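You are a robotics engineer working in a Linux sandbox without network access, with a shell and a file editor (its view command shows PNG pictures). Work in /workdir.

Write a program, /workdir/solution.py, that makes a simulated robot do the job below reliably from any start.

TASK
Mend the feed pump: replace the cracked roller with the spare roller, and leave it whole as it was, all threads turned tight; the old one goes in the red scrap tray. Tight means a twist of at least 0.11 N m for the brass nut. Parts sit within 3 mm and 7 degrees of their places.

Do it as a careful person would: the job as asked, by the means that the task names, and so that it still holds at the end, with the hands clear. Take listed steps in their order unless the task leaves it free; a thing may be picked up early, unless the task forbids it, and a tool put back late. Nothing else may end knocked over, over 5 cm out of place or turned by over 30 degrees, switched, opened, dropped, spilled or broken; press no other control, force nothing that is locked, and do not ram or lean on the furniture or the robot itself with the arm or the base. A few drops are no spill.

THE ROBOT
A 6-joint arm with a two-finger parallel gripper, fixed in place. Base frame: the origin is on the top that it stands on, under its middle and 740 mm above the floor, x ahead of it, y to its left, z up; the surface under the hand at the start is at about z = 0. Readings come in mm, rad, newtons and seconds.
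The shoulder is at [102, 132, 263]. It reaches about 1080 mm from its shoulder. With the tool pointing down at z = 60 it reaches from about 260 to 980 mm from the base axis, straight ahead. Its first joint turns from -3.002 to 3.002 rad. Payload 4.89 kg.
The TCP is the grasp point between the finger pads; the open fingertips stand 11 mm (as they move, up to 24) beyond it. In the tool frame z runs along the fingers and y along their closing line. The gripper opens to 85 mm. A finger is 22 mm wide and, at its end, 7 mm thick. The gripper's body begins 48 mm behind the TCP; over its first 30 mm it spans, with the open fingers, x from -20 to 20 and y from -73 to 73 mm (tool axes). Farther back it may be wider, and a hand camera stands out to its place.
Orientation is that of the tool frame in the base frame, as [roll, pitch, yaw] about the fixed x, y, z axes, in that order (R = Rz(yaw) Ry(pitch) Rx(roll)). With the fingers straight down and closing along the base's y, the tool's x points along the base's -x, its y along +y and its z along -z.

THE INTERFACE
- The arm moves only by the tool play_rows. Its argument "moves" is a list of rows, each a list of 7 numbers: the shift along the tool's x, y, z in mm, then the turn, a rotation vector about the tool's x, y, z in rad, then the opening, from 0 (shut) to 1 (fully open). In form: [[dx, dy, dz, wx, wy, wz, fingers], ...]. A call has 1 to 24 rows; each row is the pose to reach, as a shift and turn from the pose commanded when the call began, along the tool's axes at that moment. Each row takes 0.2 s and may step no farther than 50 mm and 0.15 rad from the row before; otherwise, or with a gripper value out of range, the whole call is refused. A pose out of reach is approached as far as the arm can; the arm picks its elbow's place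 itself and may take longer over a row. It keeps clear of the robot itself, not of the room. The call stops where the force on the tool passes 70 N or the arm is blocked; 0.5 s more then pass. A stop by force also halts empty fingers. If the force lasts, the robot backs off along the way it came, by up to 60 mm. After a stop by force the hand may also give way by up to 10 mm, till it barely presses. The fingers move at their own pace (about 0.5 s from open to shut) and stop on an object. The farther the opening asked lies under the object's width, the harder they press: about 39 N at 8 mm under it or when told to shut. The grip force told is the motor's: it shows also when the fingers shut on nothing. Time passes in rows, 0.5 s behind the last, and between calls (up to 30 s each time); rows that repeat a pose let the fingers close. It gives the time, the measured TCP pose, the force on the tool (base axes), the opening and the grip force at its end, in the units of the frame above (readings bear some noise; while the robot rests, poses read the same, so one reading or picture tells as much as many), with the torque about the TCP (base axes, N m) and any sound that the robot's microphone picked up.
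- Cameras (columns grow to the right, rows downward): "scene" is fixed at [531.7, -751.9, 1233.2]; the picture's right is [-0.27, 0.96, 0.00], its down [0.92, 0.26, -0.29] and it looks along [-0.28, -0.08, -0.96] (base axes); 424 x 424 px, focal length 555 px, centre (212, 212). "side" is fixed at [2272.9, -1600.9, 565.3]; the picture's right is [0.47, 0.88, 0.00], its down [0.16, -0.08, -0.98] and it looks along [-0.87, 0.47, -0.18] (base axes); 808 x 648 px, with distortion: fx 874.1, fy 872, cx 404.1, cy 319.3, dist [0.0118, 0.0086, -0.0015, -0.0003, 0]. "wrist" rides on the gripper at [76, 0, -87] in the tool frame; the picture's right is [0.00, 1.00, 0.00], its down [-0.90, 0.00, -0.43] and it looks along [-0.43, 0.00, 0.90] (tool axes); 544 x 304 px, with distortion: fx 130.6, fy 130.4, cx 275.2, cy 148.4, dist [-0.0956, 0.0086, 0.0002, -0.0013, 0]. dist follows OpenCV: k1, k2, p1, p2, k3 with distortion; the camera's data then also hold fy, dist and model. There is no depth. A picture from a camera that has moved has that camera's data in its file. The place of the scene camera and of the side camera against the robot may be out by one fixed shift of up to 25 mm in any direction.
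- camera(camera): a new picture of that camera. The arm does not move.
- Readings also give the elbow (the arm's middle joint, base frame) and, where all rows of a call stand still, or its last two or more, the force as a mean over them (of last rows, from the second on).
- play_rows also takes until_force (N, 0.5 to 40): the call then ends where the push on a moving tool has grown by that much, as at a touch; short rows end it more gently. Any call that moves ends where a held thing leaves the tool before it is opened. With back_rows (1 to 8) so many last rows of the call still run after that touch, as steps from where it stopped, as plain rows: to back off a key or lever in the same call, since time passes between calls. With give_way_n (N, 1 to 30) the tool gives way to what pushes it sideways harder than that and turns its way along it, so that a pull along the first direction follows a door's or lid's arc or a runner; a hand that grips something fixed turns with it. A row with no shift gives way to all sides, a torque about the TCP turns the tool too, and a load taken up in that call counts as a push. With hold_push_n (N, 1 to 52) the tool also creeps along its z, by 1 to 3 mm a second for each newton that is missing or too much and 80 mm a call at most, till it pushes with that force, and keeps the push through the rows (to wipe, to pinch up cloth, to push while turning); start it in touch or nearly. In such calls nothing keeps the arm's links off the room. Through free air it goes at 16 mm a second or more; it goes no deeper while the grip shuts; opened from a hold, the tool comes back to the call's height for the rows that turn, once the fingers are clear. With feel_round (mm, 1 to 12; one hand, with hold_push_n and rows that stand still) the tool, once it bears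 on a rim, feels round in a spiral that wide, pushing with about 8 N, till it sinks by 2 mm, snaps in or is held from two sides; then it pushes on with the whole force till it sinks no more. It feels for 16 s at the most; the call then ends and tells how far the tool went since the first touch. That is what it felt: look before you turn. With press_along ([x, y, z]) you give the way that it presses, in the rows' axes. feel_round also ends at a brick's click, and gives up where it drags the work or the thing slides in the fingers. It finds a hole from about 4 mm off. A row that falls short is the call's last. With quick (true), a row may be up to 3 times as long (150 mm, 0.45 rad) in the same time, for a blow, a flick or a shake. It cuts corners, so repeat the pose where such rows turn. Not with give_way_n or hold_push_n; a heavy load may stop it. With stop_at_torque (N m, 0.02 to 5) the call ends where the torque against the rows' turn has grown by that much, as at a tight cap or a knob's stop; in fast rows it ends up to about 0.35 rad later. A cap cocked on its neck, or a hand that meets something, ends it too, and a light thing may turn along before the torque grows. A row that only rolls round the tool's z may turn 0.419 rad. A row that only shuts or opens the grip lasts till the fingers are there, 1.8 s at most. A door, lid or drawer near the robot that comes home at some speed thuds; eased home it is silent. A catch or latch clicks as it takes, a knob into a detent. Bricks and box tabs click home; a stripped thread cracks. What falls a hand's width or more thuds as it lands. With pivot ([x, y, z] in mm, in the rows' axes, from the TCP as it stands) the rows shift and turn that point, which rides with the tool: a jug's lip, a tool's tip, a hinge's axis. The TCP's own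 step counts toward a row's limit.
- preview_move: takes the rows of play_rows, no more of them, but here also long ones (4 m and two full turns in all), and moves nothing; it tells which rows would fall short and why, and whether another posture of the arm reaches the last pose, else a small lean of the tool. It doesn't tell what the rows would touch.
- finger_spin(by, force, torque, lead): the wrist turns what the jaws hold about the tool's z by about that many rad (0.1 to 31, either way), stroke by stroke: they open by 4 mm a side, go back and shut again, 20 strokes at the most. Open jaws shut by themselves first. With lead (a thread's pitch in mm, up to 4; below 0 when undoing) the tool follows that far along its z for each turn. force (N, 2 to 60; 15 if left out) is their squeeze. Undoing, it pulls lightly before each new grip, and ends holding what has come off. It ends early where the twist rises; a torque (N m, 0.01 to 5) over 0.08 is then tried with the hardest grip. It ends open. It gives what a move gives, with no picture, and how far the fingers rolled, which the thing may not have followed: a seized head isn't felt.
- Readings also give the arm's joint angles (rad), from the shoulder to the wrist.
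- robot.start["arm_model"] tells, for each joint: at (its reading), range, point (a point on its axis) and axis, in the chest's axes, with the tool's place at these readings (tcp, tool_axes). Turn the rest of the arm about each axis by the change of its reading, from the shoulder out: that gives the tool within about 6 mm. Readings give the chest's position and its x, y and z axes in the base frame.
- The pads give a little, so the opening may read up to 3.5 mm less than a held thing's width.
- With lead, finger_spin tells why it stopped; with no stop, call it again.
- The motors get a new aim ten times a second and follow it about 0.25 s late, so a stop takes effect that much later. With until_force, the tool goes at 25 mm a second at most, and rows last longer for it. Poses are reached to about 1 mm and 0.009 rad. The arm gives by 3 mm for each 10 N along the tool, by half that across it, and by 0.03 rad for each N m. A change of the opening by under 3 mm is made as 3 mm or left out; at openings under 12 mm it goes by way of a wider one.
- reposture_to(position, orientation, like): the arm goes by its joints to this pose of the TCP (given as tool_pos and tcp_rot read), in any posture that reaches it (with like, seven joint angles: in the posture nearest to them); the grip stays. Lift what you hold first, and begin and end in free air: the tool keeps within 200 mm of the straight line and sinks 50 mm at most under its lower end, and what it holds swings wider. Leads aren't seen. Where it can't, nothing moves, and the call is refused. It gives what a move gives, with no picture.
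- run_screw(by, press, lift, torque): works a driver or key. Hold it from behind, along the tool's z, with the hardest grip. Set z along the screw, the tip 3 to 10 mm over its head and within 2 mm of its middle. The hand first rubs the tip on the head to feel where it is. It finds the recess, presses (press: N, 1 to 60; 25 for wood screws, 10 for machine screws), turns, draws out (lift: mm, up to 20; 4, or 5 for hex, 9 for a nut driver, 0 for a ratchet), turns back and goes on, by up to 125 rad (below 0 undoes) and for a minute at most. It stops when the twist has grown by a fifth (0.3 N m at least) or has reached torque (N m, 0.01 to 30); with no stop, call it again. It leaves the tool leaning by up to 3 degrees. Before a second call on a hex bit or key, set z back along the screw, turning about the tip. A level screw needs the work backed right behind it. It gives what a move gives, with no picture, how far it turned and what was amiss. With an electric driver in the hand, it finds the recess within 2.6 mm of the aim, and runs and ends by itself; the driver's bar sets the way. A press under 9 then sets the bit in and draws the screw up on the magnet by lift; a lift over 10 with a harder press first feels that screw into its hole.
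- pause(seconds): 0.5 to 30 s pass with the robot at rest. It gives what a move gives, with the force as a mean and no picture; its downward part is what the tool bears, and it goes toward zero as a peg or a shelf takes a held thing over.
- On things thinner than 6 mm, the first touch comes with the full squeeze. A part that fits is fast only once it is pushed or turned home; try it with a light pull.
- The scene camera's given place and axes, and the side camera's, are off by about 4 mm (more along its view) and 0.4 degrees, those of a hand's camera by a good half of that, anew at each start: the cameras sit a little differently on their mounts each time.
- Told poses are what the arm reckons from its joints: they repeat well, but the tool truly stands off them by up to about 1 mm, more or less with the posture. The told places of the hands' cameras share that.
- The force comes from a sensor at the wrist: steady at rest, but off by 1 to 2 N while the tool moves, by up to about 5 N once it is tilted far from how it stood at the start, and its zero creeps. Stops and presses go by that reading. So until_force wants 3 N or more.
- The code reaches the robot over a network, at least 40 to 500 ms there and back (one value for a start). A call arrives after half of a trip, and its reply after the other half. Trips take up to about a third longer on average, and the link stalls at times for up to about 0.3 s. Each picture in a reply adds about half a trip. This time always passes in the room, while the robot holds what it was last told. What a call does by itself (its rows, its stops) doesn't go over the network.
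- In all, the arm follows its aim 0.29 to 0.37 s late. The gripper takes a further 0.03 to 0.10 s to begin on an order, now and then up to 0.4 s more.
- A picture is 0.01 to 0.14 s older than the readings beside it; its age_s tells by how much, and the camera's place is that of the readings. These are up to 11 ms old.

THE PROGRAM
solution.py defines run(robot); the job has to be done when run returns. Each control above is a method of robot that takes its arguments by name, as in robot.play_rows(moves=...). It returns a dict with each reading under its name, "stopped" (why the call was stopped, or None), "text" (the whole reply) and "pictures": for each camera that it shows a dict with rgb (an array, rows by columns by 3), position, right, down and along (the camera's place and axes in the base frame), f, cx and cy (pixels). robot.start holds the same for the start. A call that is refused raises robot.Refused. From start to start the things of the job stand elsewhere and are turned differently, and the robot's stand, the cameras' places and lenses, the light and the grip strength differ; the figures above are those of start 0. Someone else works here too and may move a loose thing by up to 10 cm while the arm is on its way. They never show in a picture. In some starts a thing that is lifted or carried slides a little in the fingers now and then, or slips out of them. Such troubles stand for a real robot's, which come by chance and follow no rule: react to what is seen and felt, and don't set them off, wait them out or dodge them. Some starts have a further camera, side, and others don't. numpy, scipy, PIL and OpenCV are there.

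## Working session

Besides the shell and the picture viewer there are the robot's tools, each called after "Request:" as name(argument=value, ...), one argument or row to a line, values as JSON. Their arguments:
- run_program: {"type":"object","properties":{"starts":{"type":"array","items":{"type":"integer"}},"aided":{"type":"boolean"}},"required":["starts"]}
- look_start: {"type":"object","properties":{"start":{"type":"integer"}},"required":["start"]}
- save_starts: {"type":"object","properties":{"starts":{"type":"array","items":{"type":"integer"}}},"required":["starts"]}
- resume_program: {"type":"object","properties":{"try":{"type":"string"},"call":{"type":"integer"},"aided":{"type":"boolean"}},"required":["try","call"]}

Start 0 reads:
time_s: 0.0
tool_pos: [598.5, -29.3, 353.1]
tcp_rot: [3.14, 0.002, 3.142]
force: [0.1, 0.1, -0.1]
wrist_torque: [-0.01, 0.0, 0.0]
width: 85.1
grip_force: 0.1
joint angles: [-0.305, 0.096, 0.0, 1.709, 1.806, 1.569, -0.305]
elbow: [100.8, -5.9, 686.1]
chest position: [-0.0, -0.1, 263.0]
chest axes: [[1.0, 0.0, 0.0], [0.0, 1.0, 0.0], [0.0, 0.0, 1.0]]
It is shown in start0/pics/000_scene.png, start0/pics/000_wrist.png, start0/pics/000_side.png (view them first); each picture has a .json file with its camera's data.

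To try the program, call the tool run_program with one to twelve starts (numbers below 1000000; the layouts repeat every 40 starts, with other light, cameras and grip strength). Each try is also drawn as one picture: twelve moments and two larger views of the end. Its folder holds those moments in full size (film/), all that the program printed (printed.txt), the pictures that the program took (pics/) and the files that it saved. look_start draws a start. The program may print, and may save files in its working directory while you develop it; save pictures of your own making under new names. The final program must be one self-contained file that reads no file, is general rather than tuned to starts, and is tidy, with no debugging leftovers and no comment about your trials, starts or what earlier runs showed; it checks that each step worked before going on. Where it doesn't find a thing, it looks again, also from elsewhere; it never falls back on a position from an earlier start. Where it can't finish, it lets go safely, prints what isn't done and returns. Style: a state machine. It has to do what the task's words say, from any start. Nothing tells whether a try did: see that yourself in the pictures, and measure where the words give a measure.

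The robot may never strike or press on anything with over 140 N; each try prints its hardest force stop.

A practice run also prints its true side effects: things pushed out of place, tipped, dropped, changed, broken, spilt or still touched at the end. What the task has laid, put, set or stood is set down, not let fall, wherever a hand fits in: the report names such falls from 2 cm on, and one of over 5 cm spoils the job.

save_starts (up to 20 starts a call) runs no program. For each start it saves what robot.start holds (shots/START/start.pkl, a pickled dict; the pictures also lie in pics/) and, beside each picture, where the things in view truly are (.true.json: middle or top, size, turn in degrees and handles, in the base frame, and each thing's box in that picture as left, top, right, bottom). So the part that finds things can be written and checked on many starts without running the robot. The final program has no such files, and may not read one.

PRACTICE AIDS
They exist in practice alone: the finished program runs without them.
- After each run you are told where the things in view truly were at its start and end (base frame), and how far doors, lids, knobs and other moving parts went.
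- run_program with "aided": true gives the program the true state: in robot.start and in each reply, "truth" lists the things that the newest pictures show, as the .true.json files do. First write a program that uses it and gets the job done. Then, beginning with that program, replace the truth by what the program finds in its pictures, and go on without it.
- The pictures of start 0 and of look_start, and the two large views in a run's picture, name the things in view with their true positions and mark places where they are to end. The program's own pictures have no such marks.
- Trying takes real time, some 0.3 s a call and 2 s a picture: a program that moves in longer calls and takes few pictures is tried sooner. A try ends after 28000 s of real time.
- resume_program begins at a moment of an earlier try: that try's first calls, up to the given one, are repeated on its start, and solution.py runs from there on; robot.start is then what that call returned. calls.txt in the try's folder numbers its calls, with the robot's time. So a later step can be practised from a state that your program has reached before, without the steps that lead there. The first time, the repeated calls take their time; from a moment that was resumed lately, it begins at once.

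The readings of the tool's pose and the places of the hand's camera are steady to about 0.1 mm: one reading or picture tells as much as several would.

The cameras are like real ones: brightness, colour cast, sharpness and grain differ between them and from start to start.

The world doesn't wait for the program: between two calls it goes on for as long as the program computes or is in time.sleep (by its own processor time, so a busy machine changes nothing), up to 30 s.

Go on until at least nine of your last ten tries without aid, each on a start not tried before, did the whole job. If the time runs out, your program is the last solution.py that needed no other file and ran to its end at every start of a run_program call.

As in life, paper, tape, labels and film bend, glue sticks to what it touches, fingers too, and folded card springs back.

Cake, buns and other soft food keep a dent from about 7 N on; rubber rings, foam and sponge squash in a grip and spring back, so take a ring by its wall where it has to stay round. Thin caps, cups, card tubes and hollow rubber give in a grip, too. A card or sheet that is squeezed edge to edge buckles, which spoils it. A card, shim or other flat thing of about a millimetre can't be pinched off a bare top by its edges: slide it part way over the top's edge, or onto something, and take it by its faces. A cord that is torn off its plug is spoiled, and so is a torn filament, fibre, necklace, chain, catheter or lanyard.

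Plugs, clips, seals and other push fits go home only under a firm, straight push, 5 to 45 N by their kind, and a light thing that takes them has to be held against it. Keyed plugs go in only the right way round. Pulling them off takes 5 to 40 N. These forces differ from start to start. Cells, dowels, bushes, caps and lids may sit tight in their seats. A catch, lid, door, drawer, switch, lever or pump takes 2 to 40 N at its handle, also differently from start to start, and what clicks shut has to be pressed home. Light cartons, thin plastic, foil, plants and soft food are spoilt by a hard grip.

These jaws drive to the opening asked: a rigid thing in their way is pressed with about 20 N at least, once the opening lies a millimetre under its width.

```bash
cd /workdir; ls -laR . | head -50; cat start0/pics/*.json; nproc; python3 -c "import cv2, scipy, numpy; print(cv2.__version__, scipy.__version__, numpy.__version__)"
```

```text
.:
total 16
drwxr-xr-x  4 agent agent 4096 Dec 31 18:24 .
drwxr-xr-x 22 root  root  4096 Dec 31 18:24 ..
drwxr-xr-x  2 agent agent 4096 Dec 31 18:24 pics
drwxr-xr-x  3 agent agent 4096 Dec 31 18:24 start0

./pics:
total 8
drwxr-xr-x 2 agent agent 4096 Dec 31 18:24 .
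drwxr-xr-x 4 agent agent 4096 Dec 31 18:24 ..

./start0:
total 12
drwxr-xr-x 3 agent agent 4096 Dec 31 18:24 .
drwxr-xr-x 4 agent agent 4096 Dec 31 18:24 ..
drwxr-xr-x 2 agent agent 4096 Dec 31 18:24 pics

./start0/pics:
total 1116
drwxr-xr-x 2 agent agent   4096 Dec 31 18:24 .
drwxr-xr-x 3 agent agent   4096 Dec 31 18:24 ..
-rw-r--r-- 1 agent agent    197 Jan  1  1970 000_scene.json
-rw-r--r-- 1 agent agent 272841 Jan  1  1970 000_scene.png
-rw-r--r-- 1 agent agent    275 Jan  1  1970 000_side.json
-rw-r--r-- 1 agent agent 611597 Jan  1  1970 000_side.png
-rw-r--r-- 1 agent agent    268 Jan  1  1970 000_wrist.json
-rw-r--r-- 1 agent agent 233371 Jan  1  1970 000_wrist.png
{"position": [531.7, -751.9, 1233.2], "right": [-0.2745, 0.9616, 0.0], "down": [0.9191, 0.2624, -0.2939], "along": [-0.2827, -0.0807, -0.9558], "f": 554.9, "cx": 212.0, "cy": 212.0, "age_s": 0.074}{"position": [2272.9, -1600.9, 565.3], "right": [0.4735, 0.8808, 0.0], "down": [0.1575, -0.0847, -0.9839], "along": [-0.8666, 0.4658, -0.1788], "f": 874.1, "cx": 404.1, "cy": 319.3, "fy": 872.0, "dist": [0.0118, 0.0086, -0.0015, -0.0003, 0], "model": "radial", "age_s": 0.11}{"position": [523.2, -29.3, 438.4], "right": [-0.0012, 1.0, 0.0012], "down": [0.9024, 0.0006, 0.431], "along": [0.431, 0.0016, -0.9024], "f": 130.6, "cx": 275.2, "cy": 148.4, "fy": 130.4, "dist": [-0.0956, 0.0086, 0.0002, -0.0013, 0], "model": "radial", "age_s": 0.04}2
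4.12.0 1.16.1 2.3.5
```

View /workdir/start0/pics/000_scene.png

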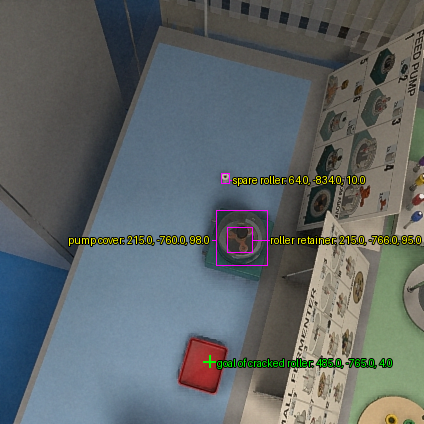

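View /workdir/start0/pics/000_wrist.png

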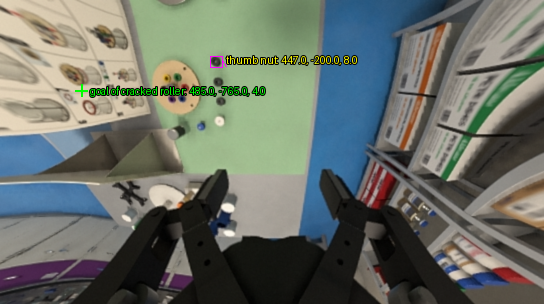

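View /workdir/start0/pics/000_side.png

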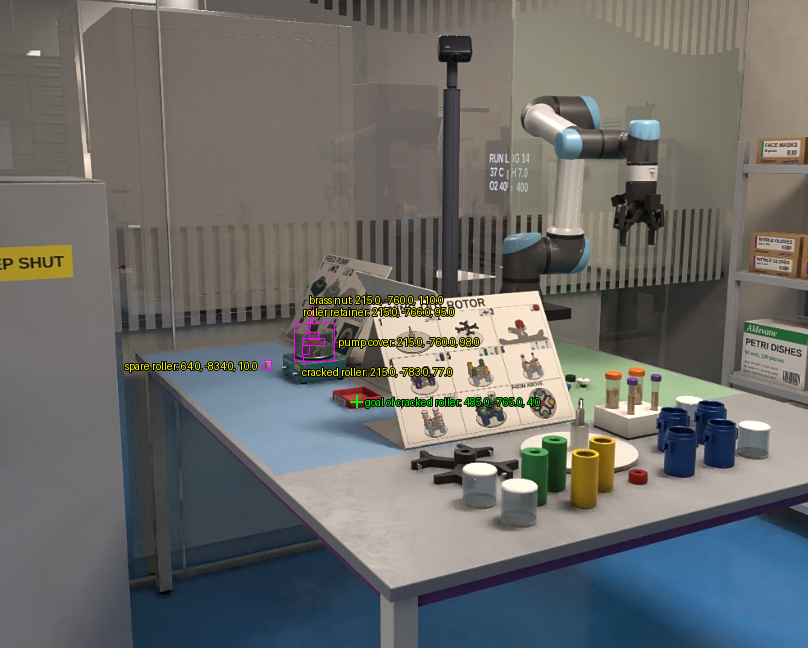

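Request:
save_starts(
  starts=[0,1,2,3,4,5,6,7,8,9,10,11,12,13,14,15,16,17,18,19],
)

```text
shots/0: start.pkl, pics/000_scene.true.json, pics/000_wrist.true.json, pics/000_side.true.json
shots/1: start.pkl, pics/000_scene.true.json, pics/000_wrist.true.json, pics/000_side.true.json
shots/2: start.pkl, pics/000_scene.true.json, pics/000_wrist.true.json, pics/000_side.true.json
shots/3: start.pkl, pics/000_scene.true.json, pics/000_wrist.true.json, pics/000_side.true.json
shots/4: start.pkl, pics/000_scene.true.json, pics/000_wrist.true.json, pics/000_side.true.json
shots/5: start.pkl, pics/000_scene.true.json, pics/000_wrist.true.json, pics/000_side.true.json
shots/6: start.pkl, pics/000_scene.true.json, pics/000_wrist.true.json, pics/000_side.true.json
shots/7: start.pkl, pics/000_scene.true.json, pics/000_wrist.true.json, pics/000_side.true.json
shots/8: start.pkl, pics/000_scene.true.json, pics/000_wrist.true.json, pics/000_side.true.json
shots/9: start.pkl, pics/000_scene.true.json, pics/000_wrist.true.json, pics/000_side.true.json
shots/10: start.pkl, pics/000_scene.true.json, pics/000_wrist.true.json, pics/000_side.true.json
shots/11: start.pkl, pics/000_scene.true.json, pics/000_wrist.true.json, pics/000_side.true.json
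shots/12: start.pkl, pics/000_scene.true.json, pics/000_wrist.true.json, pics/000_side.true.json
shots/13: start.pkl, pics/000_scene.true.json, pics/000_wrist.true.json, pics/000_side.true.json
shots/14: start.pkl, pics/000_scene.true.json, pics/000_wrist.true.json, pics/000_side.true.json
shots/15: start.pkl, pics/000_scene.true.json, pics/000_wrist.true.json, pics/000_side.true.json
shots/16: start.pkl, pics/000_scene.true.json, pics/000_wrist.true.json, pics/000_side.true.json
shots/17: start.pkl, pics/000_scene.true.json, pics/000_wrist.true.json, pics/000_side.true.json
shots/18: start.pkl, pics/000_scene.true.json, pics/000_wrist.true.json, pics/000_side.true.json
shots/19: start.pkl, pics/000_scene.true.json, pics/000_wrist.true.json, pics/000_side.true.json
```

```bash
cd /workdir; ls shots/0 shots/0/pics; cat shots/0/pics/*.true.json; echo; python3 -c "
import pickle
d=pickle.load(open('shots/0/start.pkl','rb'))
for k,v in d.items():
    if k=='pictures':
        for c,p in v.items():
            print(c,{a:(b if a!='rgb' else b.shape) for a,b in p.items()})
    else: print(k,repr(v))
"
```

```text
shots/0:
pics
start.pkl

shots/0/pics:
000_scene.json
000_scene.png
000_scene.true.json
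000_side.json
000_side.png
000_side.true.json
000_wrist.json
000_wrist.png
000_wrist.true.json
{"time_s": 0.0, "things": [{"name": "spare roller", "centre": [64.0, -834.0, 10.0], "size": [18.0, 18.0, 20.0], "yaw": -148.0, "tilt": 0, "foot_top_z": [0.0, 20.0], "box": [221, 173, 229, 183]}, {"name": "roller retainer", "centre": [215.0, -766.0, 95.0], "size": [55.0, 49.0, 16.0], "yaw": 0.0, "tilt": 0, "foot_top_z": [87.0, 103.0], "box": [227, 227, 252, 252]}, {"name": "brass nut", "centre": [215.0, -760.0, 110.0], "size": [22.0, 22.0, 13.0], "yaw": 0.0, "tilt": 0, "foot_top_z": [104.0, 117.0]}, {"name": "pump cover", "centre": [215.0, -760.0, 98.0], "size": [102.0, 102.0, 86.0], "yaw": 0.0, "tilt": 0, "foot_top_z": [55.0, 141.0], "box": [216, 210, 267, 265]}, {"name": "cracked roller", "centre": [215.0, -783.0, 77.0], "size": [18.0, 18.0, 20.0], "yaw": 0.0, "tilt": 0, "foot_top_z": [67.0, 87.0]}, {"name": "red scrap tray inside", "top": [485.0, -765.0, 4.0], "size": [90.0, 76.0], "yaw": 0.0}, {"name": "thumb nut", "centre": [447.0, -200.0, 8.0], "size": [26.0, 26.0, 15.0], "yaw": 180.0, "tilt": 0, "foot_top_z": [0.0, 15.0]}]}{"time_s": 0.0, "things": [{"name": "spare roller", "centre": [64.0, -834.0, 10.0], "size": [18.0, 18.0, 20.0], "yaw": -148.0, "tilt": 0, "foot_top_z": [0.0, 20.0], "box": [264, 360, 271, 369]}, {"name": "roller retainer", "centre": [215.0, -766.0, 95.0], "size": [55.0, 49.0, 16.0], "yaw": 0.0, "tilt": 0, "foot_top_z": [87.0, 103.0], "box": [303, 338, 324, 345]}, {"name": "brass nut", "centre": [215.0, -760.0, 110.0], "size": [22.0, 22.0, 13.0], "yaw": 0.0, "tilt": 0, "foot_top_z": [104.0, 117.0], "box": [309, 332, 318, 339]}, {"name": "pump cover", "centre": [215.0, -760.0, 98.0], "size": [102.0, 102.0, 86.0], "yaw": 0.0, "tilt": 0, "foot_top_z": [55.0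, 141.0], "box": [294, 323, 334, 361]}, {"name": "cracked roller", "centre": [215.0, -783.0, 77.0], "size": [18.0, 18.0, 20.0], "yaw": 0.0, "tilt": 0, "foot_top_z": [67.0, 87.0], "box": [302, 345, 309, 354]}, {"name": "red scrap tray inside", "top": [485.0, -765.0, 4.0], "size": [90.0, 76.0], "yaw": 0.0}, {"name": "thumb nut", "centre": [447.0, -200.0, 8.0], "size": [26.0, 26.0, 15.0], "yaw": 180.0, "tilt": 0, "foot_top_z": [0.0, 15.0]}]}{"time_s": 0.0, "things": [{"name": "spare roller", "centre": [64.0, -834.0, 10.0], "size": [18.0, 18.0, 20.0], "yaw": -148.0, "tilt": 0, "foot_top_z": [0.0, 20.0]}, {"name": "roller retainer", "centre": [215.0, -766.0, 95.0], "size": [55.0, 49.0, 16.0], "yaw": 0.0, "tilt": 0, "foot_top_z": [87.0, 103.0]}, {"name": "brass nut", "centre": [215.0, -760.0, 110.0], "size": [22.0, 22.0, 13.0], "yaw": 0.0, "tilt": 0, "foot_top_z": [104.0, 117.0]}, {"name": "pump cover", "centre": [215.0, -760.0, 98.0], "size": [102.0, 102.0, 86.0], "yaw": 0.0, "tilt": 0, "foot_top_z": [55.0, 141.0]}, {"name": "cracked roller", "centre": [215.0, -783.0, 77.0], "size": [18.0, 18.0, 20.0], "yaw": 0.0, "tilt": 0, "foot_top_z": [67.0, 87.0]}, {"name": "red scrap tray inside", "top": [485.0, -765.0, 4.0], "size": [90.0, 76.0], "yaw": 0.0}, {"name": "thumb nut", "centre": [447.0, -200.0, 8.0], "size": [26.0, 26.0, 15.0], "yaw": 180.0, "tilt": 0, "foot_top_z": [0.0, 15.0], "box": [210, 56, 222, 67]}]}
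stopped None
text 'time_s: 0.0\ntool_pos: [598.5, -29.3, 353.1]\ntcp_rot: [3.14, 0.002, 3.142]\nforce: [0.1, 0.1, -0.1]\nwrist_torque: [-0.01, 0.0, 0.0]\nwidth: 85.1\ngrip_force: 0.1\njoint angles: [-0.305, 0.096, 0.0, 1.709, 1.806, 1.569, -0.305]\nelbow: [100.8, -5.9, 686.1]\nchest position: [-0.0, -0.1, 263.0]\nchest axes: [[1.0, 0.0, 0.0], [0.0, 1.0, 0.0], [0.0, 0.0, 1.0]]'
time_s 0.0
tool_pos [598.5, -29.3, 353.1]
tcp_rot [3.14, 0.002, 3.142]
force [0.1, 0.1, -0.1]
wrist_torque [-0.01, 0.0, 0.0]
width 85.1
grip_force 0.1
joint angles [-0.305, 0.096, 0.0, 1.709, 1.806, 1.569, -0.305]
elbow [100.8, -5.9, 686.1]
chest position [-0.0, -0.1, 263.0]
chest axes [[1.0, 0.0, 0.0], [0.0, 1.0, 0.0], [0.0, 0.0, 1.0]]
scene {'position': array([ 531.7, -751.9, 1233.2]), 'right': array([-0.2745,  0.9616,  0.    ]), 'down': array([ 0.9191,  0.2624, -0.2939]), 'along': array([-0.2827, -0.0807, -0.9558]), 'f': 554.9, 'cx': 212.0, 'cy': 212.0, 'age_s': 0.074, 'rgb': (424, 424, 3)}
wrist {'position': array([523.2, -29.3, 438.4]), 'right': array([-0.0012,  1.    ,  0.0012]), 'down': array([9.024e-01, 6.000e-04, 4.310e-01]), 'along': array([ 0.431 ,  0.0016, -0.9024]), 'f': 130.6, 'cx': 275.2, 'cy': 148.4, 'fy': 130.4, 'dist': array([-0.0956,  0.0086,  0.0002, -0.0013,  0.    ]), 'model': 'radial', 'age_s': 0.04, 'rgb': (304, 544, 3)}
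side {'position': array([ 2272.9, -1600.9,   565.3]), 'right': array([0.4735, 0.8808, 0.    ]), 'down': array([ 0.1575, -0.0847, -0.9839]), 'along': array([-0.8666,  0.4658, -0.1788]), 'f': 874.1, 'cx': 404.1, 'cy': 319.3, 'fy': 872.0, 'dist': array([ 0.0118,  0.0086, -0.0015, -0.0003,  0.    ]), 'model': 'radial', 'age_s': 0.11, 'rgb': (648, 808, 3)}
arm_model {'at': [-0.30596, 0.09617, 0.0, 1.70903, 1.80572, 1.56957, -0.30613], 'range': [[-2.96706, 2.96706], [-1.65806, 1.95477], [0.0, 0.0], [0.03491, 2.86234], [-1.15192, 4.76475], [-2.96706, 2.96706], [-3.05433, 3.05433]], 'point': [[60.0, 0.0, 0.0], [101.6, 131.6, 0.0], [101.6, 131.6, 0.0], [101.0, -5.6, 423.1], [464.6, -120.5, 332.1], [502.8, 0.6, 332.1], [598.3, -29.4, 232.2]], 'axis': [[0.0, 0.0, 1.0], [0.3012, 0.9536, 0.0], [0.0, 0.0, 0.0], [0.3012, 0.9536, 0.0], [-0.3012, -0.9536, 0.0], [-0.9536, 0.3012, -0.0007], [0.001, 0.0009, -1.0]], 'slides': [False, False, False, False, False, False, False], 'tcp': [598.4, -29.3, 90.1], 'tool_axes': [[-1.0, -0.0002, -0.001], [-0.0002, 1.0, 0.0009], [0.001, 0.0009, -1.0]]}
```

Request:
save_starts(
  starts=[20,21,22,23,24,25,26,27,28,29,30,31,32,33,34,35,36,37,38,39],
)

```text
shots/20: start.pkl, pics/000_scene.true.json, pics/000_wrist.true.json, pics/000_side.true.json
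shots/21: start.pkl, pics/000_scene.true.json, pics/000_wrist.true.json, pics/000_side.true.json
shots/22: start.pkl, pics/000_scene.true.json, pics/000_wrist.true.json, pics/000_side.true.json
shots/23: start.pkl, pics/000_scene.true.json, pics/000_wrist.true.json, pics/000_side.true.json
shots/24: start.pkl, pics/000_scene.true.json, pics/000_wrist.true.json, pics/000_side.true.json
shots/25: start.pkl, pics/000_scene.true.json, pics/000_wrist.true.json, pics/000_side.true.json
shots/26: start.pkl, pics/000_scene.true.json, pics/000_wrist.true.json, pics/000_side.true.json
shots/27: start.pkl, pics/000_scene.true.json, pics/000_wrist.true.json, pics/000_side.true.json
shots/28: start.pkl, pics/000_scene.true.json, pics/000_wrist.true.json, pics/000_side.true.json
shots/29: start.pkl, pics/000_scene.true.json, pics/000_wrist.true.json, pics/000_side.true.json
shots/30: start.pkl, pics/000_scene.true.json, pics/000_wrist.true.json, pics/000_side.true.json
shots/31: start.pkl, pics/000_scene.true.json, pics/000_wrist.true.json, pics/000_side.true.json
shots/32: start.pkl, pics/000_scene.true.json, pics/000_wrist.true.json, pics/000_side.true.json
shots/33: start.pkl, pics/000_scene.true.json, pics/000_wrist.true.json, pics/000_side.true.json
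shots/34: start.pkl, pics/000_scene.true.json, pics/000_wrist.true.json, pics/000_side.true.json
shots/35: start.pkl, pics/000_scene.true.json, pics/000_wrist.true.json, pics/000_side.true.json
shots/36: start.pkl, pics/000_scene.true.json, pics/000_wrist.true.json, pics/000_side.true.json
shots/37: start.pkl, pics/000_scene.true.json, pics/000_wrist.true.json, pics/000_side.true.json
shots/38: start.pkl, pics/000_scene.true.json, pics/000_wrist.true.json, pics/000_side.true.json
shots/39: start.pkl, pics/000_scene.true.json, pics/000_wrist.true.json, pics/000_side.true.json
```

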